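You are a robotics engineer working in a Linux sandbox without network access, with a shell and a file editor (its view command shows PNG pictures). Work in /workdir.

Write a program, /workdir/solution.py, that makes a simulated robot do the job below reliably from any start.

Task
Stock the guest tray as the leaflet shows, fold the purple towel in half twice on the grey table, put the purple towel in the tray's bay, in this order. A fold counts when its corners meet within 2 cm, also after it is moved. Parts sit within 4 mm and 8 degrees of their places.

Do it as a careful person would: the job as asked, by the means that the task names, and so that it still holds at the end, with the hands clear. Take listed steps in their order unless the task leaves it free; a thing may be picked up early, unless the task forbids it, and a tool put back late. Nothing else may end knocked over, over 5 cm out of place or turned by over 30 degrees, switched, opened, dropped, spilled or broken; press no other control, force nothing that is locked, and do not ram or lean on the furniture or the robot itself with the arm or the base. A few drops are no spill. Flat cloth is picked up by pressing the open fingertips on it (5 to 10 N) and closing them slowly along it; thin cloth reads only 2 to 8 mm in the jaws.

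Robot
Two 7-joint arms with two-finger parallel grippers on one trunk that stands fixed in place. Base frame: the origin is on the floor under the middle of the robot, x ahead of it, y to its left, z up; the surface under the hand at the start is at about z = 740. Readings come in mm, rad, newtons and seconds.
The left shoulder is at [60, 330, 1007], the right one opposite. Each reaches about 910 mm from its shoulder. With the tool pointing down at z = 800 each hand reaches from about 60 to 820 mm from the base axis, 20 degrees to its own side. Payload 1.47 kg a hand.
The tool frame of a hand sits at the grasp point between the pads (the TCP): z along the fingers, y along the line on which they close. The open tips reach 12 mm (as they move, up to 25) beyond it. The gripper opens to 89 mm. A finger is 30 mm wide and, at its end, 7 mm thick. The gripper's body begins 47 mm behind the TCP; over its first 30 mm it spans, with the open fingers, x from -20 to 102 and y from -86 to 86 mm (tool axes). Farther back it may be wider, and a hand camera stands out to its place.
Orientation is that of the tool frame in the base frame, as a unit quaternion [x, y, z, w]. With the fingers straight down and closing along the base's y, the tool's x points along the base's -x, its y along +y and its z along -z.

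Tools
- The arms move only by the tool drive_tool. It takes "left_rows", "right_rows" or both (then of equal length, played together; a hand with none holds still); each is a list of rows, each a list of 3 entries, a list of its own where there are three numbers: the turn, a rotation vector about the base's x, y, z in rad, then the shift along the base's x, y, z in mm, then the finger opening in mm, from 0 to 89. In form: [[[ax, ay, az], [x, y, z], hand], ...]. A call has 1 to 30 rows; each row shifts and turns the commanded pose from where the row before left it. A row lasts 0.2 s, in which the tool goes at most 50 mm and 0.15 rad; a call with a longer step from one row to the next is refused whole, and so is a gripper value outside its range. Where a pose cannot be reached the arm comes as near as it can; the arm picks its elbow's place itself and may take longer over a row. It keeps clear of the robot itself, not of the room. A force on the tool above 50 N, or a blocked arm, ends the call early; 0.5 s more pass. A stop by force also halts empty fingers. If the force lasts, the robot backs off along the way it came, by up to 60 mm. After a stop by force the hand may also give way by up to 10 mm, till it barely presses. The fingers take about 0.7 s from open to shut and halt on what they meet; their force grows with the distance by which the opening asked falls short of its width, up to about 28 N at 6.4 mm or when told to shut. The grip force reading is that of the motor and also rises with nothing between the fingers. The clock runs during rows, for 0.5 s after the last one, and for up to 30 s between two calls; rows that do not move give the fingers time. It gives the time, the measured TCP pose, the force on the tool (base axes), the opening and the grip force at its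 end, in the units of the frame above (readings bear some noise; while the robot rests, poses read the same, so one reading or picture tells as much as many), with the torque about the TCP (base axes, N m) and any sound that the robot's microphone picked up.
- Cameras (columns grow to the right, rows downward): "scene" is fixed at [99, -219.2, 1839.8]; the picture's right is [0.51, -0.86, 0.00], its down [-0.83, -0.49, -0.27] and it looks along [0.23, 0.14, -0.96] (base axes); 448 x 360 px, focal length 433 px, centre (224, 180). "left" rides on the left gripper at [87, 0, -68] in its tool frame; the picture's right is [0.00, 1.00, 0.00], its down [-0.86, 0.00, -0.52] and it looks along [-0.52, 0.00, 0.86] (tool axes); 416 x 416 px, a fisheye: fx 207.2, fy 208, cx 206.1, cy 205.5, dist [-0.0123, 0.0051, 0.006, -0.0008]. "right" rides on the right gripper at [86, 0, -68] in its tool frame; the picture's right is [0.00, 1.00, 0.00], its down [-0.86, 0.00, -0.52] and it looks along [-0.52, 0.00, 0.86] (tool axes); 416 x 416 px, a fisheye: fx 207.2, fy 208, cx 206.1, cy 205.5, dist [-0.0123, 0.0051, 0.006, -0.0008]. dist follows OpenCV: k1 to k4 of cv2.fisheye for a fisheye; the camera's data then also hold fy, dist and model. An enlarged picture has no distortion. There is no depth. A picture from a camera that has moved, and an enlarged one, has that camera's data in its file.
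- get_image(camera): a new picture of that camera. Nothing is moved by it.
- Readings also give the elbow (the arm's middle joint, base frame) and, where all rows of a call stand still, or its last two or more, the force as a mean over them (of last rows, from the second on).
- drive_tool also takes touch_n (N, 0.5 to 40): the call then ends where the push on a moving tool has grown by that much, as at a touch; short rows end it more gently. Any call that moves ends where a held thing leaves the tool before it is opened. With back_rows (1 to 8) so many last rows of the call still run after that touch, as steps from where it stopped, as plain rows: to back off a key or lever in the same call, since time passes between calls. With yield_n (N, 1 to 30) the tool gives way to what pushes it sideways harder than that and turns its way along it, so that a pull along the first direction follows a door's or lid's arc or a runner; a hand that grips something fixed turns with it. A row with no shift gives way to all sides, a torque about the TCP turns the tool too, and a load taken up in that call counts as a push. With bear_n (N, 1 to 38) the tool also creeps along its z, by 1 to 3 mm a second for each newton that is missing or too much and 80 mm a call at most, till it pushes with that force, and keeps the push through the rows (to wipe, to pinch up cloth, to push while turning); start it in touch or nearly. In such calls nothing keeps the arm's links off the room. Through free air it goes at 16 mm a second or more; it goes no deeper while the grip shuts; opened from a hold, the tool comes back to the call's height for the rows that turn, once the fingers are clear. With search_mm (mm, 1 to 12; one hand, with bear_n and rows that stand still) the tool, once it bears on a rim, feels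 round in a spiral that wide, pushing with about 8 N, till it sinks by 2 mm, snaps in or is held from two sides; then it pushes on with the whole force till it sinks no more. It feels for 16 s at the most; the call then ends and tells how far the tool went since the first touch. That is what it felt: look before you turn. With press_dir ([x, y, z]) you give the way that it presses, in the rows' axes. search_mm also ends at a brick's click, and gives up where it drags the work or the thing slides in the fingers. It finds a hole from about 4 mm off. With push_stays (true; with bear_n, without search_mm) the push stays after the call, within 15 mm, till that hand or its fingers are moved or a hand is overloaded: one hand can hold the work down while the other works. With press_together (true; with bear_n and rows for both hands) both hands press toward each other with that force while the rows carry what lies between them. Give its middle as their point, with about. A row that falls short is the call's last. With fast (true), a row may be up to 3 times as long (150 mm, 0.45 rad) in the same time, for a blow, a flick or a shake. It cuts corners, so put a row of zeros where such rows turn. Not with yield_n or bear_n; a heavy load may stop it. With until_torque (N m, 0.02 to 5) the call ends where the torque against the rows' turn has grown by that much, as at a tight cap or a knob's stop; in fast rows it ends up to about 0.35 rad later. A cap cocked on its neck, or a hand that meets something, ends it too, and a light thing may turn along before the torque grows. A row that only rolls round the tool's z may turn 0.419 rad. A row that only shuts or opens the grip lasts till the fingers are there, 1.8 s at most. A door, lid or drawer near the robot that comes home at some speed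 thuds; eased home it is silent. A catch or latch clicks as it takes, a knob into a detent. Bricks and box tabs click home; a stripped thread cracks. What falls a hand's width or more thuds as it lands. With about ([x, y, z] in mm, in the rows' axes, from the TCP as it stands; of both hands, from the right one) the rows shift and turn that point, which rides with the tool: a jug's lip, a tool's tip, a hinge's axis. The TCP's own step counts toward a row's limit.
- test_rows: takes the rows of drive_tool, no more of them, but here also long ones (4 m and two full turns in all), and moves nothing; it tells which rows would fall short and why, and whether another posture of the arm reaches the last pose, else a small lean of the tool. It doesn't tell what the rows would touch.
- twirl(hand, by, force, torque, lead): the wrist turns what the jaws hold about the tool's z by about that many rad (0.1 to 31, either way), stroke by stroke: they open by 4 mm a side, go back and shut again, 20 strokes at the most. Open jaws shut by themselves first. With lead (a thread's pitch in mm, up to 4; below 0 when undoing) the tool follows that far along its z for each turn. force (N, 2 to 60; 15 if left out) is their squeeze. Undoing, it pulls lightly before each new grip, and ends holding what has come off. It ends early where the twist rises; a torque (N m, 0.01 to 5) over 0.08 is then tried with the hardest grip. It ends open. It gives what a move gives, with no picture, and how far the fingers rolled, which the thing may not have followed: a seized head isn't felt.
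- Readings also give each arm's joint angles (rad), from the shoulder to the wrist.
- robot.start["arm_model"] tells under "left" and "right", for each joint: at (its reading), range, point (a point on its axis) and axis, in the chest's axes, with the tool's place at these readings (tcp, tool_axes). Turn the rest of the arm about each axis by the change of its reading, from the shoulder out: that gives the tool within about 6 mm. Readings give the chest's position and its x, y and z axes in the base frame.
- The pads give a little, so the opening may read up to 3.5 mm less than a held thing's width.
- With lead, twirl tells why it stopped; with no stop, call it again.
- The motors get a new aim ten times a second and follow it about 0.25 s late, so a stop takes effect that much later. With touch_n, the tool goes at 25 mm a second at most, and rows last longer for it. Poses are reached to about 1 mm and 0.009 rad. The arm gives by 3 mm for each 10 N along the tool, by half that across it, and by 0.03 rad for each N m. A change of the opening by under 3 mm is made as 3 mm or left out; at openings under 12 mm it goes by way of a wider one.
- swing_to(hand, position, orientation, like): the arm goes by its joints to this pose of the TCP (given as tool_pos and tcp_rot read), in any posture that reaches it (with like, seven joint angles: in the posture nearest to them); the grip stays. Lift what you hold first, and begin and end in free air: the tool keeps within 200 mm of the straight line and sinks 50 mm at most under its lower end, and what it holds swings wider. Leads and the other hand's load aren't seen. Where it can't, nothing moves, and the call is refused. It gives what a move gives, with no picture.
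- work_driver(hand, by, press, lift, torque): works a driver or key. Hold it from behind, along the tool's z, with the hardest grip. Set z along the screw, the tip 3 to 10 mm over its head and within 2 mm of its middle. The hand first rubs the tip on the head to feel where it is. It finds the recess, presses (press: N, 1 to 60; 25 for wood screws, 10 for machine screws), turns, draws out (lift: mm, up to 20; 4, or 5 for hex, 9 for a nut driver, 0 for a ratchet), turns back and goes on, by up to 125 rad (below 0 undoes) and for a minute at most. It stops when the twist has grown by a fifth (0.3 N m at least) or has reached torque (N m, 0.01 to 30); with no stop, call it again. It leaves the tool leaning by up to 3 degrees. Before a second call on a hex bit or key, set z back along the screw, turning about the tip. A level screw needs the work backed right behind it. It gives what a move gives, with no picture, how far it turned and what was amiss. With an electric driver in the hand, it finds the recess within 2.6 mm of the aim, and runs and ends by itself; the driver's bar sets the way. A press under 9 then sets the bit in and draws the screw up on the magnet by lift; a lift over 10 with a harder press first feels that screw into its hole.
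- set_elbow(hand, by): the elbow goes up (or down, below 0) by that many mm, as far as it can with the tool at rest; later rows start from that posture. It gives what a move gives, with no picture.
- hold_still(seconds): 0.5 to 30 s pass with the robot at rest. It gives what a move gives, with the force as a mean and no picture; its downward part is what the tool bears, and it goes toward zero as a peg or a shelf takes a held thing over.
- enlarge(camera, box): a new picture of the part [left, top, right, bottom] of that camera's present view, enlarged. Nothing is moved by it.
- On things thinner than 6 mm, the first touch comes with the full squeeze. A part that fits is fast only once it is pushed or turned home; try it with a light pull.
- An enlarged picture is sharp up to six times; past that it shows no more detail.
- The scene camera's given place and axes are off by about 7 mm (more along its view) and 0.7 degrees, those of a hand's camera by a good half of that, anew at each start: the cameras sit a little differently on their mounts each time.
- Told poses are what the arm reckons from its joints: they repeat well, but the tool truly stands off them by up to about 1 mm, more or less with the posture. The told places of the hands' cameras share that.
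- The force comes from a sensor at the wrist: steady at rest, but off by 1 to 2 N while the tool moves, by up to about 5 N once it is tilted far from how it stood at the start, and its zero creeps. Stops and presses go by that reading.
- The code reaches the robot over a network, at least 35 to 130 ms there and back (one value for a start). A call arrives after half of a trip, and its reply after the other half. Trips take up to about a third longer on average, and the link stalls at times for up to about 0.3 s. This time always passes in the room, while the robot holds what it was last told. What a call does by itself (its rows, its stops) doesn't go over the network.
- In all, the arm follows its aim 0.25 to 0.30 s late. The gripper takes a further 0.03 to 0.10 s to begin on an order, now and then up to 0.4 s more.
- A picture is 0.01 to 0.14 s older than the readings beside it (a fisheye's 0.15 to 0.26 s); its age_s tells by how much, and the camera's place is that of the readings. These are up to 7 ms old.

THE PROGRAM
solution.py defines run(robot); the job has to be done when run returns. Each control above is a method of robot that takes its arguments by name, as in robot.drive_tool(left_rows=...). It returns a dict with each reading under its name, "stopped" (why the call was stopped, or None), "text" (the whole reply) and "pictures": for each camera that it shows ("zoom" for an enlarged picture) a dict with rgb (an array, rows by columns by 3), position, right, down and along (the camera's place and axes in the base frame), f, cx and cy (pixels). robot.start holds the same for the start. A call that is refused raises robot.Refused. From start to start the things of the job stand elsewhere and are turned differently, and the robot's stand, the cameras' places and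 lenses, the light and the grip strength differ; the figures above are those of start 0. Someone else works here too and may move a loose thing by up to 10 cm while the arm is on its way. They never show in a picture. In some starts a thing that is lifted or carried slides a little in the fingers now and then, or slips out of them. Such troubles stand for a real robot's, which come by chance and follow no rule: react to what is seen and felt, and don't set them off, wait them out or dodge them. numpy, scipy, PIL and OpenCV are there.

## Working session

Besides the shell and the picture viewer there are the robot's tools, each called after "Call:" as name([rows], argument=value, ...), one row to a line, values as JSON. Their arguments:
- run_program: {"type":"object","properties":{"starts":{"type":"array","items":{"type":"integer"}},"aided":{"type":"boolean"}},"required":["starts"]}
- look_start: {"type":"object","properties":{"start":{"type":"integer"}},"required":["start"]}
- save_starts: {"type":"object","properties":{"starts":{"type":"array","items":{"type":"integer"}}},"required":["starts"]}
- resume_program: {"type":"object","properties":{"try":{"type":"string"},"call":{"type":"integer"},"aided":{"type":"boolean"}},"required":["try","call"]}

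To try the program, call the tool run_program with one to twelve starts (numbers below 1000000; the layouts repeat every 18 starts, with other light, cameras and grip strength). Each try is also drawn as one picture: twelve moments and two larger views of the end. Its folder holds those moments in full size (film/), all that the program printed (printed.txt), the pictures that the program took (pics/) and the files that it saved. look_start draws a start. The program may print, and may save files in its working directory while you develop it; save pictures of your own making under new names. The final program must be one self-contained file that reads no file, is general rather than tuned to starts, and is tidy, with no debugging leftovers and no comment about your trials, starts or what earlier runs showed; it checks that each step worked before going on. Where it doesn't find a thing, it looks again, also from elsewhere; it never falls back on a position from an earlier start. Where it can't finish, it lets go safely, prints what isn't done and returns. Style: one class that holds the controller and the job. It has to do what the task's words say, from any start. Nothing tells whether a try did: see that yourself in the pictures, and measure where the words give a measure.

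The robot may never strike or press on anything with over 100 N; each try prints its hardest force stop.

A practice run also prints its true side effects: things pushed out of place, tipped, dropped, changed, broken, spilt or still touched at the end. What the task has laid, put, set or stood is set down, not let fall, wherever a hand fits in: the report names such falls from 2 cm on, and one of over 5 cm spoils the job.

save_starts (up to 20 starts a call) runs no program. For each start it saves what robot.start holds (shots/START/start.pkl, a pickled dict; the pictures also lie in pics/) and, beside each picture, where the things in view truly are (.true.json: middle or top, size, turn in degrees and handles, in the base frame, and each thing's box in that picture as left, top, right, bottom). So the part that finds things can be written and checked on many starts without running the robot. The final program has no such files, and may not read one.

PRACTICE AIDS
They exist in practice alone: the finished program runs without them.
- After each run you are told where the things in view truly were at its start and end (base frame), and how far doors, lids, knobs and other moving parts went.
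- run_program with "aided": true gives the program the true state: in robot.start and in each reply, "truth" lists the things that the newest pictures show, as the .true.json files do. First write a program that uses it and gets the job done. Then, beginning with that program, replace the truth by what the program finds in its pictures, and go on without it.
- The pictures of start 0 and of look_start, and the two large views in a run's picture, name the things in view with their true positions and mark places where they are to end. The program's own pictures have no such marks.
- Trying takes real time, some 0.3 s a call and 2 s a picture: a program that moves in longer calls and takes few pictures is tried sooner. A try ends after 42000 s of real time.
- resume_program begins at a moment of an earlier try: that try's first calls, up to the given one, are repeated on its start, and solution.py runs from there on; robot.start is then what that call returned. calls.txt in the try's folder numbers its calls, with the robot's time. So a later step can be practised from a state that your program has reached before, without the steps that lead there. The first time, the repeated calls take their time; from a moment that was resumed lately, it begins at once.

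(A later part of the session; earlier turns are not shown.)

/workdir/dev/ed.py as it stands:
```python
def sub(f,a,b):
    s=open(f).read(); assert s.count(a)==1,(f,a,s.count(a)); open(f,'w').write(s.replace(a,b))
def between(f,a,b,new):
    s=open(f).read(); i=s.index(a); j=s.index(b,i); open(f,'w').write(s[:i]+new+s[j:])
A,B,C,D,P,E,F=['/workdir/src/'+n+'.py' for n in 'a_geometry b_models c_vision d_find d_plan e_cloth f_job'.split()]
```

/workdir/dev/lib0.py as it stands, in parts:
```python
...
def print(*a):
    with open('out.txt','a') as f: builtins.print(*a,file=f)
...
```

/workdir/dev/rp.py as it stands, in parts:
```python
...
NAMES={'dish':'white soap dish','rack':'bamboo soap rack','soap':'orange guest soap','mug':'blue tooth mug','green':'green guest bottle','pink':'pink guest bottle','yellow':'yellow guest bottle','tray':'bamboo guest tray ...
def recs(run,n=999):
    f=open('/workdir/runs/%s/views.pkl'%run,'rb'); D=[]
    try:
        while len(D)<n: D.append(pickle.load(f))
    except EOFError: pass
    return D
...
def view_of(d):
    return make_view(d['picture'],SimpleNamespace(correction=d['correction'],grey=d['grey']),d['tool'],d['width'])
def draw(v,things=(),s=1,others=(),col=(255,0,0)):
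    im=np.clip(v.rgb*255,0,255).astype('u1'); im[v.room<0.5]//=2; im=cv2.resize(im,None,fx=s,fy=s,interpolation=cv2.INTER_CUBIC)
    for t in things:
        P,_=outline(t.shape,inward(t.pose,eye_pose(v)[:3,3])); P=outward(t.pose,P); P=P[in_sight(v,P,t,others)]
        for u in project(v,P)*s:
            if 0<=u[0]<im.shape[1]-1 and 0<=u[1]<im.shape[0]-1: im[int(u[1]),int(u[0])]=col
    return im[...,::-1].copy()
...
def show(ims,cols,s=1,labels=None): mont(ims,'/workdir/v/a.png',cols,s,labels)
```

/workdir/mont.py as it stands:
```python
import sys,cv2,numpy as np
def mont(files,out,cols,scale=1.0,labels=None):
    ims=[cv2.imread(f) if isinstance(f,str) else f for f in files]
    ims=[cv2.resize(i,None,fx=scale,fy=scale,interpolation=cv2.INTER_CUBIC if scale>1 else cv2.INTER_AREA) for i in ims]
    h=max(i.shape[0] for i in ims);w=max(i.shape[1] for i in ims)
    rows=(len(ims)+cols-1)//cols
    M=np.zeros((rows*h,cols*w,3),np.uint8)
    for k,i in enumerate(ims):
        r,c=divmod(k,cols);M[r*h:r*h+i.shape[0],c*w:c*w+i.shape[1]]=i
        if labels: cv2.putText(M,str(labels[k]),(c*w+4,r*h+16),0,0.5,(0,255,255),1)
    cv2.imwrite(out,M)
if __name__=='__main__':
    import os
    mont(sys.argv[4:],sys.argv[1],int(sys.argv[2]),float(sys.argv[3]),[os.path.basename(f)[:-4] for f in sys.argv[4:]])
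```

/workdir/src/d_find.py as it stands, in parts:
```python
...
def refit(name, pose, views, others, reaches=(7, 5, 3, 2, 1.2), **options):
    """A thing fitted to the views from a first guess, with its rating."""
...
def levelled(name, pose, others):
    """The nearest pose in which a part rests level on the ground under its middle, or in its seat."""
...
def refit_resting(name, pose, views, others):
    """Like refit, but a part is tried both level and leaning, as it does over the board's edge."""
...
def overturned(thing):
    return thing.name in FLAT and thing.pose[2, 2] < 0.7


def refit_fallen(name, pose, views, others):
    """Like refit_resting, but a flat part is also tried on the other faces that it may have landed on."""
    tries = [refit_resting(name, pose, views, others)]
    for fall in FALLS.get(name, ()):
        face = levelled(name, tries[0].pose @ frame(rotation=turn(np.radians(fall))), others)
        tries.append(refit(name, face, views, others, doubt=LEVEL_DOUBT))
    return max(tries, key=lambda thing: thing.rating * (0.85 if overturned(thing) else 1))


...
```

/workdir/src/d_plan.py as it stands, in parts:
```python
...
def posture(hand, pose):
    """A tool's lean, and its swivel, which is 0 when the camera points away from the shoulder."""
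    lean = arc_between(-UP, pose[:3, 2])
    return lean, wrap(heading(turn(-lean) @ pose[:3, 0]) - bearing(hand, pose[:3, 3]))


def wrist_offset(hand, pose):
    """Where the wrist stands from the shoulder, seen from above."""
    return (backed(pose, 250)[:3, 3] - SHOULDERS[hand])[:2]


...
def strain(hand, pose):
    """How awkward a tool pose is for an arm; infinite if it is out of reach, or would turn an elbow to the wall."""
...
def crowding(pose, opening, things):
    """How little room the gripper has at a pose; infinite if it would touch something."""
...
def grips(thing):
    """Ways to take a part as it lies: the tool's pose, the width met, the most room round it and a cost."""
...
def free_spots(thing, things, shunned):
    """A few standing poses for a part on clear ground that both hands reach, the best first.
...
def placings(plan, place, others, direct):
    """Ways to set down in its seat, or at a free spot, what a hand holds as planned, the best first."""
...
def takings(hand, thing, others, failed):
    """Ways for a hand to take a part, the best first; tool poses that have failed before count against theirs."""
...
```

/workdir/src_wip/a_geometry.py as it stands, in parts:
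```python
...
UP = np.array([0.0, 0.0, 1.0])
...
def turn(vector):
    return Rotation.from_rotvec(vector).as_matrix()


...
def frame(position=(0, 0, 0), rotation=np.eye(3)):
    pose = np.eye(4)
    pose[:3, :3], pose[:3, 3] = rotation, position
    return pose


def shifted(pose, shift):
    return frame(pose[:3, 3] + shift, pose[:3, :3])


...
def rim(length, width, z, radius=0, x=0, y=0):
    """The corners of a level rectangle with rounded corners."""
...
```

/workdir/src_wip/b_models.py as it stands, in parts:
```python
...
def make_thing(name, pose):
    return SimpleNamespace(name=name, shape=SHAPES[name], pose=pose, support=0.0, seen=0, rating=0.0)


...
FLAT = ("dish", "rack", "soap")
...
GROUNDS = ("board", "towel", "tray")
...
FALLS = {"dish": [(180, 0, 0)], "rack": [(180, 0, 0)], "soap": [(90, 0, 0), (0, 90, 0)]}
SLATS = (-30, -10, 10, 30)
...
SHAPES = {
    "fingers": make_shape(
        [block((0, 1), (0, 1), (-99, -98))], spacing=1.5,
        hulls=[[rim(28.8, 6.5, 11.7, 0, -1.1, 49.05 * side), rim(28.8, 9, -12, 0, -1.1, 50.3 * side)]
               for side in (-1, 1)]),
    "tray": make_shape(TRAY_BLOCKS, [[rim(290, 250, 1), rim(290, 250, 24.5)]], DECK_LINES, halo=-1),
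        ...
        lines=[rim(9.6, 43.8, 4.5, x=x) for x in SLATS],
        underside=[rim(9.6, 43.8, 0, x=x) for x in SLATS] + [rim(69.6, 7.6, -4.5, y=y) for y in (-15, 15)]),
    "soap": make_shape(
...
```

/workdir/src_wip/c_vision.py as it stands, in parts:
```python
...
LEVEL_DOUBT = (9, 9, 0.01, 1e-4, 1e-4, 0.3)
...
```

Call:
run_program(starts=[300,301,302,303,305,306], aided=true)

```text
start 300: the program ran to its end; ended at 616 s after 412 calls; force stops 0; side effects: none; picture: runs/073_start300/film.png
truly, at the start (base frame, mm): bamboo guest tray middle [409.0, -391.0, 752.0], turned -85.0 degrees; white soap dish middle [305.0, 396.0, 758.0], turned 70.0 degrees; bamboo soap rack middle [406.0, 278.0, 753.0], turned -92.0 degrees; orange guest soap middle [279.0, 142.0, 762.0], turned -169.0 degrees; blue tooth mug middle [399.0, 184.0, 790.0], turned -92.0 degrees; green guest bottle middle [279.0, 231.0, 790.0], turned -77.0 degrees; pink guest bottle middle [361.0, 118.0, 790.0], turned 56.0 degrees; yellow guest bottle middle [410.0, 435.0, 754.0], turned -5.0 degrees; purple towel middle [439.0, -49.0, 743.0], its own corners [[266.0, 75.0, 743.0], [266.0, -173.0, 743.0], [608.0, -169.0, 743.0], [612.0, 72.0, 749.0]], 100% lying open; grey table top [645.0, -70.0, 740.0], turned -90.0 degrees; tray's bay top [404.0, -337.0, 747.0], turned -85.0 degrees; toiletries board middle [357.0, 245.0, 744.0], turned -92.0 degrees; guest tray leaflet middle [710.0, -120.0, 873.0], turned -90.0 degrees
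truly, at the end (base frame, mm): bamboo guest tray middle [409.0, -391.0, 752.0], turned -85.0 degrees; white soap dish middle [330.0, -486.0, 768.0], turned -85.0 degrees; bamboo soap rack middle [332.0, -484.0, 767.0], turned -85.0 degrees; orange guest soap middle [332.0, -487.0, 785.0], turned 95.0 degrees; blue tooth mug middle [399.0, 184.0, 790.0], turned -92.0 degrees; green guest bottle middle [279.0, 231.0, 790.0], turned -77.0 degrees; pink guest bottle middle [361.0, 118.0, 790.0], turned 56.0 degrees; yellow guest bottle middle [410.0, 435.0, 754.0], turned -5.0 degrees; purple towel middle [435.0, -44.0, 743.0], its own corners [[261.0, 77.0, 743.0], [268.0, -172.0, 743.0], [602.0, -164.0, 743.0], [606.0, 79.0, 744.0]], 100% lying open; grey table top [645.0, -70.0, 740.0], turned -90.0 degrees; tray's bay top [404.0, -337.0, 747.0], turned -85.0 degrees; toiletries board middle [357.0, 245.0, 744.0], turned -92.0 degrees; guest tray leaflet middle [710.0, -120.0, 873.0], turned -90.0 degrees

start 301: the program ran to its end; ended at 396 s after 265 calls; force stops 0; side effects: none; picture: runs/073_start301/film.png
truly, at the start (base frame, mm): bamboo guest tray middle [399.0, -321.0, 752.0], turned 96.0 degrees; white soap dish middle [332.0, 475.0, 758.0], turned 3.0 degrees; bamboo soap rack middle [429.0, 415.0, 753.0], turned -178.0 degrees; orange guest soap middle [266.0, 398.0, 761.0], turned 0.0 degrees; blue tooth mug middle [406.0, 307.0, 790.0], turned -87.0 degrees; green guest bottle middle [488.0, 526.0, 754.0], turned 99.0 degrees; pink guest bottle middle [326.0, 275.0, 790.0], turned 137.0 degrees; yellow guest bottle middle [289.0, 220.0, 790.0], turned 34.0 degrees; purple towel middle [451.0, 50.0, 744.0], its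 own corners [[276.0, 173.0, 743.0], [279.0, -75.0, 743.0], [617.0, -68.0, 757.0], [618.0, 173.0, 760.0]], 100% lying open; grey table top [645.0, 30.0, 740.0], turned -90.0 degrees; tray's bay top [405.0, -375.0, 747.0], turned 96.0 degrees; toiletries board middle [357.0, 364.0, 744.0], turned -87.0 degrees; guest tray leaflet middle [710.0, -20.0, 873.0], turned -90.0 degrees
truly, at the end (base frame, mm): bamboo guest tray middle [399.0, -321.0, 752.0], turned 96.0 degrees; white soap dish middle [474.0, -224.0, 768.0], turned 96.0 degrees; bamboo soap rack middle [475.0, -224.0, 767.0], turned 96.0 degrees; orange guest soap middle [475.0, -223.0, 785.0], turned -83.0 degrees; blue tooth mug middle [406.0, 307.0, 790.0], turned -87.0 degrees; green guest bottle middle [488.0, 526.0, 754.0], turned 99.0 degrees; pink guest bottle middle [326.0, 275.0, 790.0], turned 137.0 degrees; yellow guest bottle middle [289.0, 220.0, 790.0], turned 34.0 degrees; purple towel middle [452.0, 51.0, 744.0], its own corners [[276.0, 172.0, 743.0], [285.0, -73.0, 743.0], [617.0, -68.0, 757.0], [618.0, 173.0, 760.0]], 98% lying open; grey table top [645.0, 30.0, 740.0], turned -90.0 degrees; tray's bay top [405.0, -375.0, 747.0], turned 96.0 degrees; toiletries board middle [357.0, 364.0, 744.0], turned -87.0 degrees

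start 302: the program ran to its end; ended at 388 s after 268 calls; force stops 0; side effects: none; picture: runs/073_start302/film.png
truly, at the start (base frame, mm): bamboo guest tray middle [429.0, -344.0, 752.0], turned -104.0 degrees; white soap dish middle [301.0, 403.0, 758.0], turned -65.0 degrees; bamboo soap rack middle [439.0, 322.0, 750.0], turned -93.0 degrees; orange guest soap middle [351.0, 281.0, 762.0], turned 32.0 degrees; blue tooth mug middle [395.0, 200.0, 790.0], turned -90.0 degrees; green guest bottle middle [335.0, 204.0, 790.0], turned -14.0 degrees; pink guest bottle middle [381.0, 125.0, 790.0], turned -70.0 degrees; yellow guest bottle middle [482.0, 122.0, 754.0], turned 90.0 degrees; purple towel middle [438.0, -35.0, 743.0], its own corners [[271.0, 98.0, 743.0], [259.0, -150.0, 743.0], [602.0, -163.0, 743.0], [616.0, 77.0, 753.0]], 100% lying open; grey table top [645.0, -70.0, 740.0], turned -90.0 degrees; tray's bay top [442.0, -291.0, 747.0], turned -104.0 degrees; toiletries board middle [350.0, 260.0, 744.0], turned -90.0 degrees; guest tray leaflet middle [711.0, -104.0, 873.0], turned -90.0 degrees
truly, at the end (base frame, mm): bamboo guest tray middle [429.0, -344.0, 752.0], turned -104.0 degrees; white soap dish middle [325.0, -408.0, 768.0], turned 76.0 degrees; bamboo soap rack middle [325.0, -409.0, 767.0], turned 76.0 degrees; orange guest soap middle [325.0, -409.0, 785.0], turned -104.0 degrees; blue tooth mug middle [395.0, 200.0, 790.0], turned -90.0 degrees; green guest bottle middle [335.0, 204.0, 790.0], turned -14.0 degrees; pink guest bottle middle [381.0, 125.0, 790.0], turned -70.0 degrees; yellow guest bottle middle [482.0, 122.0, 754.0], turned 90.0 degrees; purple towel middle [439.0, -36.0, 743.0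], its own corners [[273.0, 94.0, 743.0], [259.0, -150.0, 743.0], [602.0, -163.0, 743.0], [616.0, 77.0, 753.0]], 100% lying open; grey table top [645.0, -70.0, 740.0], turned -90.0 degrees; tray's bay top [442.0, -291.0, 747.0], turned -104.0 degrees; toiletries board middle [350.0, 260.0, 744.0], turned -90.0 degrees

start 303: the program ran to its end; ended at 374 s after 282 calls; force stops 0; side effects: none; picture: runs/073_start303/film.png
truly, at the start (base frame, mm): bamboo guest tray middle [405.0, -239.0, 752.0], turned -104.0 degrees; white soap dish middle [342.0, 504.0, 758.0], turned -149.0 degrees; bamboo soap rack middle [441.0, 434.0, 753.0], turned -74.0 degrees; orange guest soap middle [316.0, 405.0, 762.0], turned -2.0 degrees; blue tooth mug middle [387.0, 331.0, 790.0], turned 90.0 degrees; green guest bottle middle [324.0, 317.0, 790.0], turned -95.0 degrees; pink guest bottle middle [283.0, 254.0, 790.0], turned 4.0 degrees; yellow guest bottle middle [379.0, 185.0, 754.0], turned 177.0 degrees; purple towel middle [446.0, 14.0, 746.0], its own corners [[268.0, 132.0, 743.0], [287.0, -113.0, 756.0], [614.0, -101.0, 753.0], [613.0, 140.0, 753.0]], 97% lying open; grey table top [645.0, 30.0, 740.0], turned -90.0 degrees; tray's bay top [418.0, -187.0, 747.0], turned -104.0 degrees; guest tray leaflet middle [710.0, -20.0, 873.0], turned -90.0 degrees; toiletries board middle [360.0, 378.0, 744.0], turned -92.0 degrees
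truly, at the end (base frame, mm): bamboo guest tray middle [405.0, -239.0, 752.0], turned -104.0 degrees; white soap dish middle [301.0, -304.0, 768.0], turned 76.0 degrees; bamboo soap rack middle [302.0, -305.0, 767.0], turned -104.0 degrees; orange guest soap middle [303.0, -304.0, 785.0], turned -104.0 degrees; blue tooth mug middle [387.0, 331.0, 790.0], turned 90.0 degrees; green guest bottle middle [324.0, 317.0, 790.0], turned -95.0 degrees; pink guest bottle middle [283.0, 254.0, 790.0], turned 4.0 degrees; yellow guest bottle middle [379.0, 185.0, 754.0], turned 177.0 degrees; purple towel middle [442.0, 18.0, 745.0], its own corners [[266.0, 136.0, 743.0], [282.0, -107.0, 758.0], [609.0, -101.0, 743.0], [611.0, 141.0, 748.0]], 98% lying open; grey table top [645.0, 30.0, 740.0], turned -90.0 degrees; tray's bay top [418.0, -187.0, 747.0], turned -104.0 degrees; toiletries board middle [360.0, 378.0, 744.0], turned -92.0 degrees

start 305: the program ran to its end; ended at 421 s after 274 calls; force stops 0; side effects: none; picture: runs/073_start305/film.png
truly, at the start (base frame, mm): bamboo guest tray middle [460.0, -461.0, 752.0], turned 6.0 degrees; white soap dish middle [328.0, 403.0, 758.0], turned 161.0 degrees; bamboo soap rack middle [476.0, 386.0, 753.0], turned 23.0 degrees; orange guest soap middle [392.0, 319.0, 762.0], turned 168.0 degrees; blue tooth mug middle [471.0, 238.0, 790.0], turned -79.0 degrees; green guest bottle middle [473.0, 168.0, 790.0], turned -174.0 degrees; pink guest bottle middle [319.0, 116.0, 754.0], turned 102.0 degrees; yellow guest bottle middle [413.0, 167.0, 790.0], turned 47.0 degrees; purple towel middle [490.0, -85.0, 743.0], its own corners [[314.0, 37.0, 743.0], [318.0, -211.0, 743.0], [660.0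, -202.0, 744.0], [661.0, 38.0, 748.0]], 100% lying open; grey table top [695.0, -70.0, 740.0], turned -90.0 degrees; tray's bay top [406.0, -466.0, 747.0], turned 6.0 degrees; toiletries board middle [416.0, 288.0, 744.0], turned -79.0 degrees; guest tray leaflet middle [760.0, -120.0, 873.0], turned -90.0 degrees
truly, at the end (base frame, mm): bamboo guest tray middle [460.0, -461.0, 752.0], turned 6.0 degrees; white soap dish middle [556.0, -537.0, 768.0], turned 6.0 degrees; bamboo soap rack middle [556.0, -535.0, 767.0], turned 6.0 degrees; orange guest soap middle [557.0, -536.0, 785.0], turned 6.0 degrees; blue tooth mug middle [471.0, 238.0, 790.0], turned -79.0 degrees; green guest bottle middle [473.0, 168.0, 790.0], turned -174.0 degrees; pink guest bottle middle [319.0, 116.0, 754.0], turned 102.0 degrees; yellow guest bottle middle [413.0, 167.0, 790.0], turned 47.0 degrees; purple towel middle [489.0, -85.0, 743.0], its own corners [[313.0, 35.0, 743.0], [318.0, -211.0, 743.0], [660.0, -202.0, 744.0], [661.0, 39.0, 743.0]], 100% lying open; grey table top [695.0, -70.0, 740.0], turned -90.0 degrees; tray's bay top [406.0, -466.0, 747.0], turned 6.0 degrees; toiletries board middle [416.0, 288.0, 744.0], turned -79.0 degrees

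start 306: the program ran to its end; ended at 375 s after 275 calls; force stops 0; side effects: none; picture: runs/073_start306/film.png
truly, at the start (base frame, mm): bamboo guest tray middle [435.0, -358.0, 752.0], turned 82.0 degrees; white soap dish middle [318.0, 406.0, 758.0], turned -135.0 degrees; bamboo soap rack middle [438.0, 376.0, 753.0], turned -111.0 degrees; orange guest soap middle [297.0, 317.0, 762.0], turned -6.0 degrees; blue tooth mug middle [398.0, 227.0, 790.0], turned -92.0 degrees; green guest bottle middle [308.0, 241.0, 790.0], turned -2.0 degrees; pink guest bottle middle [328.0, 195.0, 790.0], turned 175.0 degrees; yellow guest bottle middle [390.0, 157.0, 790.0], turned -3.0 degrees; purple towel middle [426.0, 19.0, 743.0], its own corners [[256.0, 148.0, 754.0], [248.0, -98.0, 743.0], [592.0, -106.0, 743.0], [603.0, 135.0, 744.0]], 100% lying open; grey table top [645.0, -20.0, 740.0], turned -90.0 degrees; tray's bay top [428.0, -412.0, 747.0], turned 82.0 degrees; toiletries board middle [356.0, 289.0, 744.0], turned -92.0 degrees; guest tray leaflet middle [712.0, -112.0, 873.0], turned -90.0 degrees
truly, at the end (base frame, mm): bamboo guest tray middle [435.0, -358.0, 752.0], turned 82.0 degrees; white soap dish middle [531.0, -283.0, 768.0], turned 82.0 degrees; bamboo soap rack middle [531.0, -283.0, 767.0], turned -97.0 degrees; orange guest soap middle [532.0, -284.0, 785.0], turned -99.0 degrees; blue tooth mug middle [398.0, 227.0, 790.0], turned -92.0 degrees; green guest bottle middle [308.0, 241.0, 790.0], turned -2.0 degrees; pink guest bottle middle [328.0, 195.0, 790.0], turned 175.0 degrees; yellow guest bottle middle [390.0, 157.0, 790.0], turned -2.0 degrees; purple towel middle [427.0, 18.0, 743.0],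 its own corners [[261.0, 149.0, 754.0], [248.0, -97.0, 743.0], [591.0, -107.0, 743.0], [606.0, 132.0, 744.0]], 100% lying open; grey table top [645.0, -20.0, 740.0], turned -90.0 degrees; tray's bay top [427.0, -412.0, 747.0], turned 82.0 degrees; toiletries board middle [356.0, 289.0, 744.0], turned -92.0 degrees
```

```bash
cd /workdir; for n in 300 301 302 303 305 306; do echo "== $n"; awk '/FLIPPING/{p=1} p' runs/073_start$n/out.txt | grep -E "FLIP|TROUBLE|plan |pic[0-9]+ (rack|dish|soap)|^ *stock |END|Trace|Error" | cut -c1-135 | awk -v k=$n '{print}' | grep -E "FLIP|TROUBLE|END|Error|$(case $n in 300|303) echo rack;; 301|305) echo dish;; *) echo soap;; esac)" | head -48; done
```

```text
== 300
FLIPPING rack
   plan rack left [405.   15.  748.5] cost 14.1 w44/16 lean/swivel [0.  1.7 0.  1.5]
    pic13 rack [406.8 279.5 753.5] yaw 88 r0.73 err [0.8 1.5 0.5] tilt 180/0 yaw -0.2
    pic14 rack [404.4  12.8 768.3] yaw 45 r0.67 err [1.4 0.8 0.3] tilt 180/0 yaw -0.2
   plan rack left [510.  135.  744.5] cost 14.1 w44/16 lean/swivel [0.  1.5 0.  1.5]
    pic15 rack [405.   14.8 750.1] yaw 45 r0.75 err [1.  0.8 0.1] tilt 180/0 yaw -0.0
    pic16 rack [510.1 135.4 763.9] yaw 60 r0.69 err [ 1.1  0.4 -0.1] tilt 180/0 yaw 0.4
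   plan rack right [405.   15.  778.6] cost 12.2 w44/16 lean/swivel [ 0.9  0.3  0.9 -1.2]
    pic17 rack [508.7 134.3 744.5] yaw 60 r0.78 err [-0.3  0.3  0.5] tilt 180/0 yaw -0.2
    pic18 rack [405.5  14.2 795.9] yaw 150 r0.66 err [-0.5  0.2  0.9] tilt 74/106 yaw -0.1
FLIPPED rack
    pic33 rack [424.9  -0.1 748.7] yaw 148 r0.48 err [-0.1  0.9 -1.3] tilt 4/180 yaw -0.3
stock rack [t276 c181 cpu23]
   plan rack right direct cost 0.2 w44/16 lean/swivel [ 0.1 -1.3  0.  -1. ]
    pic42 rack [425.7  -1.3 747.6] yaw 148 r0.53 err [ 0.7 -0.3 -2.4] tilt 0/180 yaw -0.4
    pic43 rack [ 331.1 -488.   797.7] yaw 95 r0.40 err [ 0.1 -2.  -2.3] tilt 0/180 yaw -0.1
    pic46 rack [ 332.  -483.4  762.1] yaw 95 r0.53 err [-0.   0.6 -4.9] tilt 1/180 yaw 0.2
    pic61 rack [ 332.2 -483.8  761. ] yaw -85 r0.37 err [ 0.2  0.2 -6. ] tilt 2/180 yaw -0.2
    pic76 rack [ 331.3 -483.9  761. ] yaw -84 r0.38 err [-0.7  0.1 -6. ] tilt 4/180 yaw 1.2
    pic91 rack [ 331.3 -483.9  762. ] yaw -83 r0.36 err [-0.7  0.1 -5. ] tilt 4/180 yaw 2.5
END t616 calls 412 pics 115 cpu 44 left bulges 447 473
== 301
FLIPPING dish
   plan dish left [405.  45. 753.] cost 14.0 w56/16 lean/swivel [ 0.  -0.4  0.  -0.4]
    pic13 dish [330.9 475.1 758. ] yaw 3 r0.75 err [-1.1  0.1 -0. ] tilt 180/0 yaw -0.0
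    pic14 dish [405.7  47.  770.8] yaw -60 r0.66 err [-0.3 -0.  -1.2] tilt 179/0 yaw 0.2
   plan dish right [435.    0.  787.1] cost 10.7 w56/16 lean/swivel [0.9 1.3 0.9 1.1]
    pic15 dish [406.7  43.6 754.3] yaw -60 r0.89 err [ 0.7 -0.4  0.3] tilt 180/0 yaw -0.3
    pic16 dish [436.7  -0.7 806.4] yaw 103 r0.66 err [-0.3  0.3  0.4] tilt 72/109 yaw -1.0
FLIPPED dish
    pic19 dish [423.3  39.7 753. ] yaw 101 r0.69 err [-0.7  0.7 -1. ] tilt 180/180 yaw 0.4
stock dish [t137 c81 cpu16]
   plan dish right [375.   60.  787.1] cost 11.1 w56/16 lean/swivel [ 0.9  1.   0.9 -1.1]
    pic20 dish [424.2  39.  753. ] yaw 101 r0.69 err [ 0.2  0.  -1. ] tilt 180/180 yaw -0.2
    pic21 dish [377.3  58.3 807.5] yaw 163 r0.73 err [1.3 0.3 0.5] tilt 69/71 yaw 0.1
    pic24 dish [408.   48.5 753. ] yaw 165 r0.68 err [-2.  -0.5 -1. ] tilt 180/0 yaw 0.5
   plan dish right [390.    0.  787.1] cost 10.4 w56/16 lean/swivel [ 1.  -1.1  0.9 -0.7]
    pic25 dish [409.1  49.4 753. ] yaw 165 r0.79 err [-0.9  0.4 -1. ] tilt 0/0 yaw 0.3
   plan dish right direct cost 0.4 w56/16 lean/swivel [ 0.  -1.1  0.  -1.7]
    pic26 dish [410.2  49.3 754.7] yaw 165 r0.78 err [0.2 0.3 0.7] tilt 0/0 yaw 0.3
    pic27 dish [ 473.2 -224.5  787.5] yaw 97 r0.60 err [0.2 0.5 0.5] tilt 1/1 yaw -0.3
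    pic30 dish [ 474.1 -225.1  768.5] yaw 96 r0.70 err [ 0.1 -1.1  0.5] tilt 1/0 yaw 0.2
END t396 calls 265 pics 65 cpu 29 left bulges 550 560
== 302
FLIPPING soap
   plan soap left [405.  15. 757.] cost 16.0 w62/16 lean/swivel [0.  2.3 0.  1.5]
    pic13 soap [351.5 280.4 761.2] yaw 32 r0.74 err [ 0.5 -0.6 -0.8] tilt 1/0 yaw 0.4
    pic14 soap [405.2  15.9 769.8] yaw -45 r0.58 err [ 0.2 -0.1 -0.2] tilt 0/1 yaw 0.2
   plan soap left [465.  15. 757.] cost 14.0 w40/16 lean/swivel [ 0.  -0.   0.  -0.1]
    pic15 soap [403.9  15.  757. ] yaw -45 r0.80 err [-1.1  0.  -1. ] tilt 0/0 yaw -0.5
    pic16 soap [464.8  15.8 775.6] yaw -45 r0.70 err [-1.2 -0.2 -0.4] tilt 2/1 yaw -0.0
   plan soap left [405.  15. 757.] cost 14.0 w40/16 lean/swivel [ 0.  -0.1  0.  -0. ]
    pic17 soap [464.1  14.5 757. ] yaw -44 r0.79 err [-0.9  0.5 -1. ] tilt 0/0 yaw -0.1
    pic18 soap [405.3  14.3 776.9] yaw -45 r0.70 err [-0.7  0.3 -1.1] tilt 1/0 yaw -0.0
   plan soap left [465.  15. 757.] cost 14.0 w40/16 lean/swivel [ 0.  -0.   0.  -0.1]
    pic19 soap [404.7  15.7 757. ] yaw -44 r0.80 err [-1.3  0.7 -1. ] tilt 0/0 yaw -0.4
    pic20 soap [465.2  15.9 773.8] yaw -45 r0.71 err [-0.8  0.9 -1.2] tilt 2/1 yaw -0.2
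FLIPPED soap
    pic23 soap [466.1  13.6 757.3] yaw -45 r0.77 err [ 0.1 -0.4 -0.7] tilt 4/0 yaw 0.3
stock soap [t298 c204 cpu24]
   plan soap right direct cost 0.4 w40/16 lean/swivel [ 0.1 -1.5  0.  -1.5]
    pic40 soap [465.8  14.1 757. ] yaw -45 r0.77 err [-0.2  0.1 -1. ] tilt 0/0 yaw 0.2
    pic41 soap [ 324.8 -409.3  802.7] yaw -103 r0.53 err [ 0.8 -0.3 -0.3] tilt 2/1 yaw 0.5
    pic44 soap [ 325.7 -409.   783.9] yaw -103 r0.77 err [ 0.7  0.  -1.1] tilt 1/0 yaw 0.5
END t388 calls 268 pics 63 cpu 30 left bulges 468 457
== 303
FLIPPING rack
   plan rack left [405.   45.  748.5] cost 14.1 w44/16 lean/swivel [0.  1.6 0.  1.5]
    pic13 rack [441.1 434.6 753.5] yaw 106 r0.72 err [0.1 0.6 0.5] tilt 180/0 yaw -0.4
    pic14 rack [404.   43.7 768.8] yaw 45 r0.66 err [ 1.   0.7 -0.2] tilt 180/0 yaw 0.1
   plan rack right [450.   15.  748.5] cost 14.0 w44/16 lean/swivel [ 0.  -0.   0.   0.1]
    pic15 rack [404.9  44.  750.3] yaw 45 r0.74 err [-0.1  0.   0.3] tilt 180/0 yaw 0.4
    pic16 rack [450.1  13.8 768.3] yaw 45 r0.62 err [ 0.1 -0.2 -0.7] tilt 180/0 yaw -0.0
   plan rack right [405.   45.  748.5] cost 14.0 w44/16 lean/swivel [ 0.   0.1  0.  -0. ]
    pic17 rack [450.2  14.5 749.8] yaw 45 r0.74 err [ 0.2  0.5 -0.2] tilt 180/0 yaw -0.3
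    pic18 rack [404.8  45.1 769. ] yaw 46 r0.61 err [-0.2  0.1 -0. ] tilt 180/0 yaw 0.6
   plan rack right [450.   15.  748.5] cost 14.0 w44/16 lean/swivel [ 0.  -0.   0.   0.1]
    pic19 rack [405.7  45.1 749.9] yaw 45 r0.74 err [ 0.7  0.1 -0.1] tilt 180/0 yaw -0.3
    pic20 rack [449.3  15.1 767.8] yaw 45 r0.66 err [ 0.3  0.1 -0.2] tilt 180/0 yaw -0.2
FLIPPED rack
    pic23 rack [449.8  14.6 748.5] yaw 45 r0.58 err [-0.2 -0.4 -1.5] tilt 0/0 yaw -0.0
stock rack [t231 c165 cpu19]
   plan rack right direct cost 2.3 w44/16 lean/swivel [0.  0.1 0.  1.2]
    pic32 rack [449.5  14.2 748.5] yaw 45 r0.70 err [-0.5 -0.8 -1.5] tilt 0/0 yaw -0.1
    pic33 rack [ 302.  -302.9  800.4] yaw 76 r0.64 err [0.  1.1 0.4] tilt 1/0 yaw 0.4
    pic36 rack [ 302.3 -304.2  767. ] yaw 76 r0.80 err [ 0.3 -0.2  0. ] tilt 0/0 yaw 0.2
END t374 calls 282 pics 63 cpu 27 left bulges 509 523
== 305
FLIPPING dish
   plan dish left [405. -30. 753.] cost 14.1 w56/16 lean/swivel [ 0.  -0.6  0.  -0.5]
    pic13 dish [326.3 403.7 758. ] yaw 161 r0.74 err [-1.7  0.7 -0. ] tilt 180/0 yaw 0.4
    pic14 dish [404.1 -30.6 772.2] yaw 104 r0.59 err [-0.9  2.4 -1.8] tilt 179/1 yaw -0.6
   plan dish right [465.  -30.  787.1] cost 10.7 w56/16 lean/swivel [0.9 1.2 0.9 1.2]
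    pic15 dish [406.4 -32.6 754.4] yaw 105 r0.89 err [0.4 0.4 0.4] tilt 180/0 yaw 0.3
    pic16 dish [466.3 -31.8 807. ] yaw -74 r0.64 err [ 0.3 -0.8  1. ] tilt 74/109 yaw -0.3
FLIPPED dish
    pic19 dish [457.3  27.9 753.3] yaw 102 r0.56 err [ 0.3  0.9 -0.7] tilt 2/179 yaw 0.0
stock dish [t135 c82 cpu17]
   plan dish right direct cost 0.2 w56/16 lean/swivel [0.  1.  0.  0.5]
    pic20 dish [457.4  27.4 753. ] yaw 102 r0.66 err [ 0.4  0.4 -1. ] tilt 180/179 yaw -0.2
   plan dish right [405.  -30.  787.1] cost 10.5 w56/16 lean/swivel [ 0.9  1.1  0.9 -0.7]
    pic21 dish [457.4  28.  753.4] yaw 102 r0.67 err [ 0.4  1.  -0.6] tilt 175/179 yaw 0.3
    pic22 dish [410.5 -30.4 805.5] yaw 180 r0.66 err [ 2.5  0.6 -2.5] tilt 62/76 yaw -0.4
    pic23 dish [405.  -30.1 805.4] yaw 180 r0.62 err [ 3.  -0.1 -2.6] tilt 61/76 yaw -1.0
    pic26 dish [443.1 -30.5 753. ] yaw -0 r0.59 err [ 0.1  0.5 -1. ] tilt 0/0 yaw -0.1
   plan dish right direct cost 0.2 w56/16 lean/swivel [ 0.  -0.7  0.   0.5]
    pic27 dish [443.7 -30.2 754.8] yaw -0 r0.78 err [0.7 0.8 0.8] tilt 0/0 yaw -0.2
    pic28 dish [ 557.5 -537.1  788.1] yaw 6 r0.71 err [ 0.5 -0.1  1.1] tilt 0/1 yaw -0.2
    pic31 dish [ 556.5 -536.8  769. ] yaw 6 r0.79 err [0.5 0.2 1. ] tilt 0/0 yaw -0.1
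END t421 calls 274 pics 67 cpu 31 left bulges 445 456
== 306
FLIPPING soap
   plan soap right [405.  45. 757.] cost 18.0 w62/16 lean/swivel [0.2 0.2 0.2 0.2]
    pic13 soap [296.8 316.5 762. ] yaw 174 r0.74 err [-0.2 -0.5 -0. ] tilt 0/0 yaw 0.1
    pic14 soap [405.   45.1 777.2] yaw 150 r0.72 err [-1.  -0.9  0.2] tilt 1/0 yaw -0.3
   plan soap left [435.   0. 757.] cost 14.0 w40/16 lean/swivel [0.  0.2 0.  0.2]
    pic15 soap [406.   48.1 757. ] yaw 150 r0.76 err [ 0.   1.1 -1. ] tilt 0/0 yaw 0.3
    pic16 soap [435.    1.  775.4] yaw 150 r0.68 err [-0.   1.  -0.6] tilt 1/0 yaw -0.0
   plan soap left [405.  45. 757.] cost 14.0 w40/16 lean/swivel [0.  0.2 0.  0.2]
    pic17 soap [435.5  -1.5 757. ] yaw 150 r0.77 err [-0.5  1.5 -1. ] tilt 0/0 yaw 0.1
    pic18 soap [406.5  44.5 777.2] yaw 150 r0.70 err [ 0.5  0.5 -0.8] tilt 1/0 yaw 0.3
   plan soap left [435.   0. 757.] cost 14.0 w40/16 lean/swivel [0.  0.2 0.  0.2]
    pic19 soap [404.4  45.1 757. ] yaw 150 r0.77 err [-0.6  1.1 -1. ] tilt 0/0 yaw 0.0
    pic20 soap [434.8   0.4 776.6] yaw 150 r0.69 err [-0.2  1.4 -0.4] tilt 1/0 yaw 0.3
FLIPPED soap
    pic23 soap [435.1  -1.7 756.9] yaw 150 r0.69 err [ 0.1 -0.7 -1.1] tilt 4/0 yaw -0.3
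stock soap [t290 c201 cpu25]
   plan soap right direct cost 0.6 w40/16 lean/swivel [ 0.1 -1.2  0.  -1.8]
    pic40 soap [434.7  -1.3 757. ] yaw 150 r0.76 err [-0.3 -0.3 -1. ] tilt 0/0 yaw -0.4
    pic41 soap [ 531.  -281.8  805.5] yaw 82 r0.69 err [-0.   0.2  0.5] tilt 1/1 yaw 0.1
    pic44 soap [ 531.6 -283.1  784.7] yaw 82 r0.76 err [-0.4  0.9 -0.3] tilt 1/0 yaw 0.6
END t375 calls 275 pics 63 cpu 31 left bulges 476 486
```

```bash
cd /workdir; grep -n "test:" runs/073_start303/out.txt | head -5; python3 - <<'E'
exec(open('/workdir/dev/rp.py').read())
D=recs('073_start300'); ims=[]
for n in (42,43,18,17):
    d=D[n]; v=view_of(d); ims.append(draw(v,[],1)); print(n,ims[-1].shape,d['truth']['bamboo soap rack'])
show(ims,2,1)
E
```

```text
42 (416, 416, 3) {'name': 'bamboo soap rack', 'centre': [425.0, -1.0, 750.0], 'size': [70.0, 44.0, 9.0], 'yaw': -32.0, 'tilt': 180, 'foot_top_z': [745.0, 754.0]}
43 (416, 416, 3) {'name': 'bamboo soap rack', 'centre': [331.0, -486.0, 800.0], 'size': [70.0, 44.0, 9.0], 'yaw': -85.0, 'tilt': 180, 'foot_top_z': [795.0, 805.0]}
18 (416, 416, 3) {'name': 'bamboo soap rack', 'centre': [406.0, 14.0, 795.0], 'size': [70.0, 44.0, 9.0], 'yaw': -30.0, 'tilt': 106, 'foot_top_z': [760.0, 830.0]}
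17 (416, 416, 3) {'name': 'bamboo soap rack', 'centre': [509.0, 134.0, 744.0], 'size': [70.0, 44.0, 9.0], 'yaw': -120.0, 'tilt': 0, 'foot_top_z': [740.0, 749.0]}
```

View /workdir/v/a.png

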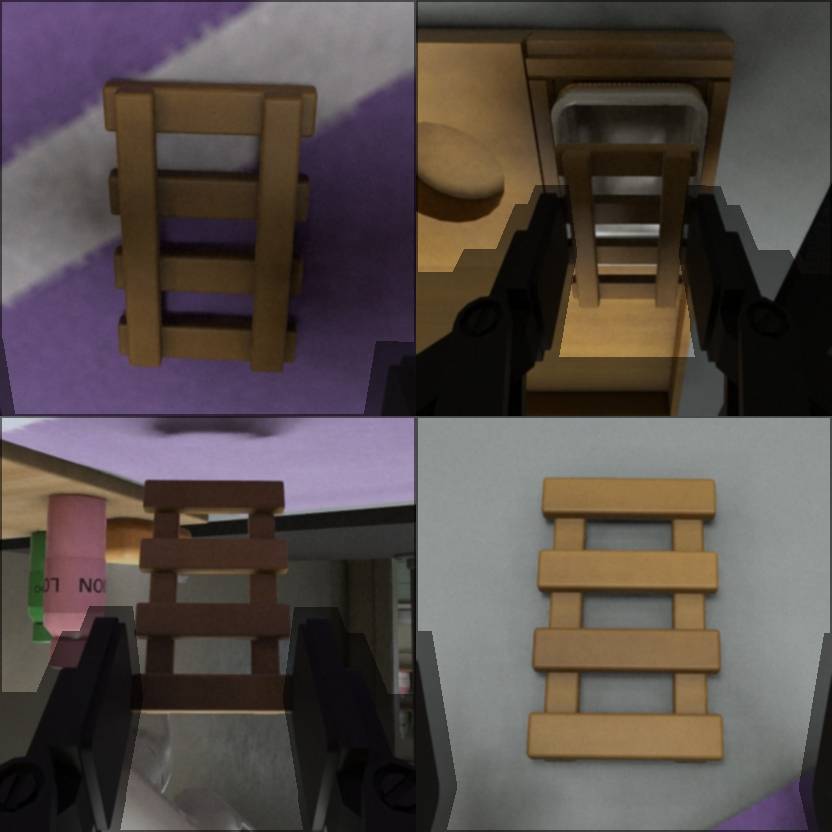

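```bash
cd /workdir; cat > dev/t71.py <<'E'
exec(open('/workdir/dev/rp.py').read())
ims=[]; C=[]
for run,n in (('073_start300',42),('070_start99',26)):
    d=recs(run,n+1)[n]; v=view_of(d); T=d['truth']['bamboo soap rack']; O=[make_thing(k,p) for k,p in d['things'].items() if k!='rack']
    pose=frame(T['centre'],turn(UP*np.radians(T['yaw']))@turn([np.pi,0,0])); C.append((v,pose,O))
    t=refit('rack',pose,[v],O); ims.append(draw(v,[t],1,O)); print(t.rating,t.pose[:3,3]-T['centre'],t.seen, refit_fallen('rack',d['things']['rack'],[v],O).rating)
show(ims,2,1.3)
S=SHAPES['rack']
for y in (14.5,15,15.5,16,16.5):
    for w in (7,7.6,8.2):
        S.underside=[rim(9.6, 43.8, 0, x=x) for x in SLATS] + [rim(69.6, w, -4.5, y=s*y) for s in (-1, 1)]
        print(y,w,[round(refit('rack',p,[v],O).rating,2) for v,p,O in C],end=' | ')
    print()
E
python3 dev/t71.py
```

```text
0.713459403841779 [ 0.45 -0.09  0.79] 211 0.5330807034017353
0.6799104960192295 [ 0.91 -0.44  1.12] 212 0.5295476559144029
14.5 7 [np.float64(0.59), np.float64(0.54)] | 14.5 7.6 [np.float64(0.65), np.float64(0.65)] | 14.5 8.2 [np.float64(0.64), np.float64(0.67)] | 
15 7 [np.float64(0.63), np.float64(0.57)] | 15 7.6 [np.float64(0.71), np.float64(0.68)] | 15 8.2 [np.float64(0.68), np.float64(0.71)] | 
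15.5 7 [np.float64(0.57), np.float64(0.57)] | 15.5 7.6 [np.float64(0.59), np.float64(0.59)] | 15.5 8.2 [np.float64(0.59), np.float64(0.6)] | 
16 7 [np.float64(0.47), np.float64(0.49)] | 16 7.6 [np.float64(0.49), np.float64(0.48)] | 16 8.2 [np.float64(0.45), np.float64(0.5)] | 
16.5 7 [np.float64(0.44), np.float64(0.41)] | 16.5 7.6 [np.float64(0.47), np.float64(0.42)] | 16.5 8.2 [np.float64(0.42), np.float64(0.47)] | 
```

View /workdir/v/a.png

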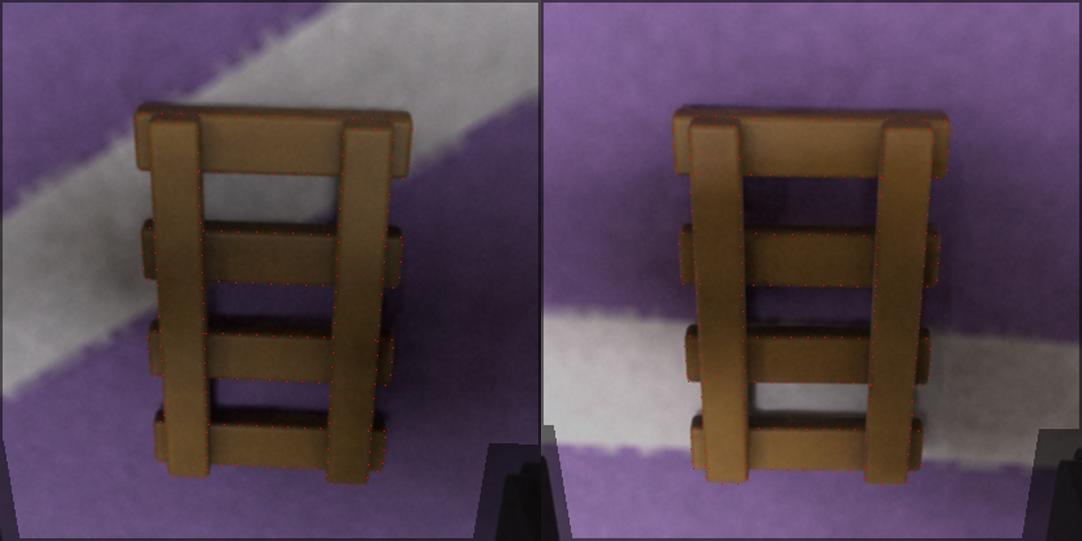

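```bash
cd /workdir; python3 - <<'E'
exec(open('/workdir/dev/ed.py').read())
sub(D,'''        tries.append(refit(name, face, views, others, doubt=LEVEL_DOUBT))''','''        tries.append(refit_resting(name, face, views, others))''')
sub(B,'rim(69.6, 7.6, -4.5, y=y)','rim(69.6, 7.8, -4.5, y=y)')
E
cat > dev/t67.py <<'E'
exec(open('/workdir/dev/rp.py').read())
import re
part=int(sys.argv[1]); R={}
for i,d in enumerate(sorted(sum((glob.glob('/workdir/runs/%s_start*'%r) for r in sys.argv[2:]),[]))):
    if i%2!=part: continue
    L=open(d+'/out.txt').read().split('\n'); D=recs(d.split('/')[-1])
    for k,l in enumerate(L):
        if not l.strip().startswith('pick'): continue
        m=next((re.match(r'\s+pic(\d+) (\w+)',x) for x in L[k+1:k+5] if re.match(r'\s+pic\d',x)),None)
        if not m or m.group(2) not in FLAT: continue
        n,name=int(m.group(1)),m.group(2); r=D[n]; v=view_of(r); T=r['truth'][NAMES[name]]; O=[make_thing(q,p) for q,p in r['things'].items() if q!=name]
        pose=levelled(name,frame(T['centre'],turn(UP*np.radians(T['yaw']))),O)
        a=refit_resting(name,pose,[v],O); b=[refit_resting(name,levelled(name,a.pose@frame(rotation=turn(np.radians(f))),O),[v],O) for f in FALLS[name]]
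        R.setdefault((name,int(T['tilt']>60)),[]).append(max([x.rating for x in b if overturned(x)] or [0])/a.rating)
for k in sorted(R): print(k,np.sort(R[k])[::-1][:14],len(R[k]),'min %.2f'%min(R[k]))
E
python3 dev/t67.py 0 068 070 071 073 > dev/o1.txt & python3 dev/t67.py 1 068 070 071 073 > dev/o2.txt; wait; cat dev/o1.txt dev/o2.txt
```

```text
('dish', 0) [1.27 1.24 1.23 1.12 1.11 1.09 1.07 1.07 1.06 1.04 1.04 1.04 1.02 1.02] 51 min 0.82
('dish', 1) [1.39 1.14] 2 min 1.14
('rack', 0) [0.69 0.67 0.66 0.66 0.64 0.64 0.64 0.63 0.63 0.62 0.62 0.62 0.62 0.61] 45 min 0.35
('rack', 1) [1.33] 1 min 1.33
('soap', 0) [0.75 0.72 0.72 0.7  0.7  0.69 0.68 0.68 0.68 0.67 0.66 0.63 0.59 0.58] 41 min 0.33
('soap', 1) [0.53] 1 min 0.53
('dish', 0) [1.19 1.11 1.07 1.06 1.06 1.05 1.05 1.04 1.03 1.02 1.02 1.   1.   0.99] 49 min 0.76
('dish', 1) [1.16] 1 min 1.16
('rack', 0) [1.08 0.72 0.69 0.64 0.64 0.64 0.63 0.63 0.62 0.61 0.61 0.61 0.61 0.61] 45 min 0.41
('rack', 1) [1.32] 1 min 1.32
('soap', 0) [0.83 0.81 0.75 0.74 0.74 0.68 0.68 0.66 0.66 0.65 0.64 0.63 0.63 0.62] 40 min 0.23
('soap', 1) [1.4] 1 min 1.40
```

```bash
cd /workdir; python3 - <<'E'
exec(open('/workdir/dev/rp.py').read())
d=recs('073_start303',18)[17]; T={k:make_thing(k,p) for k,p in d['things'].items()}; t=T.pop('rack'); O=list(T.values()); print(t.pose)
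for take,w,room,c in grips(t):
    print(take[:3,3],posture('right',take),strain('right',take),crowding(take,w+16,O),crowding(shifted(take,UP),w,[o for o in O if o.name in GROUNDS]),wrist_offset('right',take))
tk=takings('right',t,O,[]); sp=free_spots(t,O,[(t.pose,50)])
for k in tk:
    print(k.cost,[[round(p.cost,1) for p in placings(k,s,O,False)[:2]] for s in sp])
E
```

```text
[[  0.71   0.71  -0.   450.  ]
 [  0.71  -0.71   0.    15.  ]
 [ -0.     0.    -1.   748.5 ]
 [  0.     0.     0.     1.  ]]
[450.   15.  768.9] (array([ 0.,  0., -0.]), np.float64(0.06114816264930134)) 4.2139432398551394e-07 0 0 [390. 345.]
[421.94 -13.06 771.19] (array([ 0.67, -0.67,  0.  ]), np.float64(0.06618878217749646)) 9.200646413726544 0 0 [218.15 173.15]
[450.   15.  768.9] (array([ 0.,  0., -0.]), np.float64(-3.0804444909404918)) inf 0 0 [390. 345.]
[478.06  43.06 771.19] (array([-0.67,  0.67,  0.  ]), np.float64(-3.08477246964737)) inf 0.3073121657072684 0 [561.85 516.85]
4.2139432398551394e-07 [[np.float64(14.0), np.float64(14.0)], [np.float64(14.0), np.float64(14.0)], [np.float64(14.0), np.float64(14.0)], [np.float64(14.0), np.float64(14.0)]]
9.200646413726544 [[np.float64(16.7), np.float64(17.1)], [np.float64(16.1), np.float64(16.1)], [np.float64(17.9), np.float64(18.6)], [np.float64(17.7), np.float64(17.8)]]
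```

```bash
cd /workdir; python3 - <<'E'
exec(open('/workdir/dev/rp.py').read())
ims=[]
for run,n in (('073_start301',20),('073_start305',20),('073_start305',21),('073_start301',25),('073_start301',26),('073_start305',13),('073_start305',27),('073_start301',13)):
    d=recs(run,n+1)[n]; v=view_of(d); ims.append(draw(v,[],1))
show(ims,4,0.7)
E
```

```text
(no output)
```

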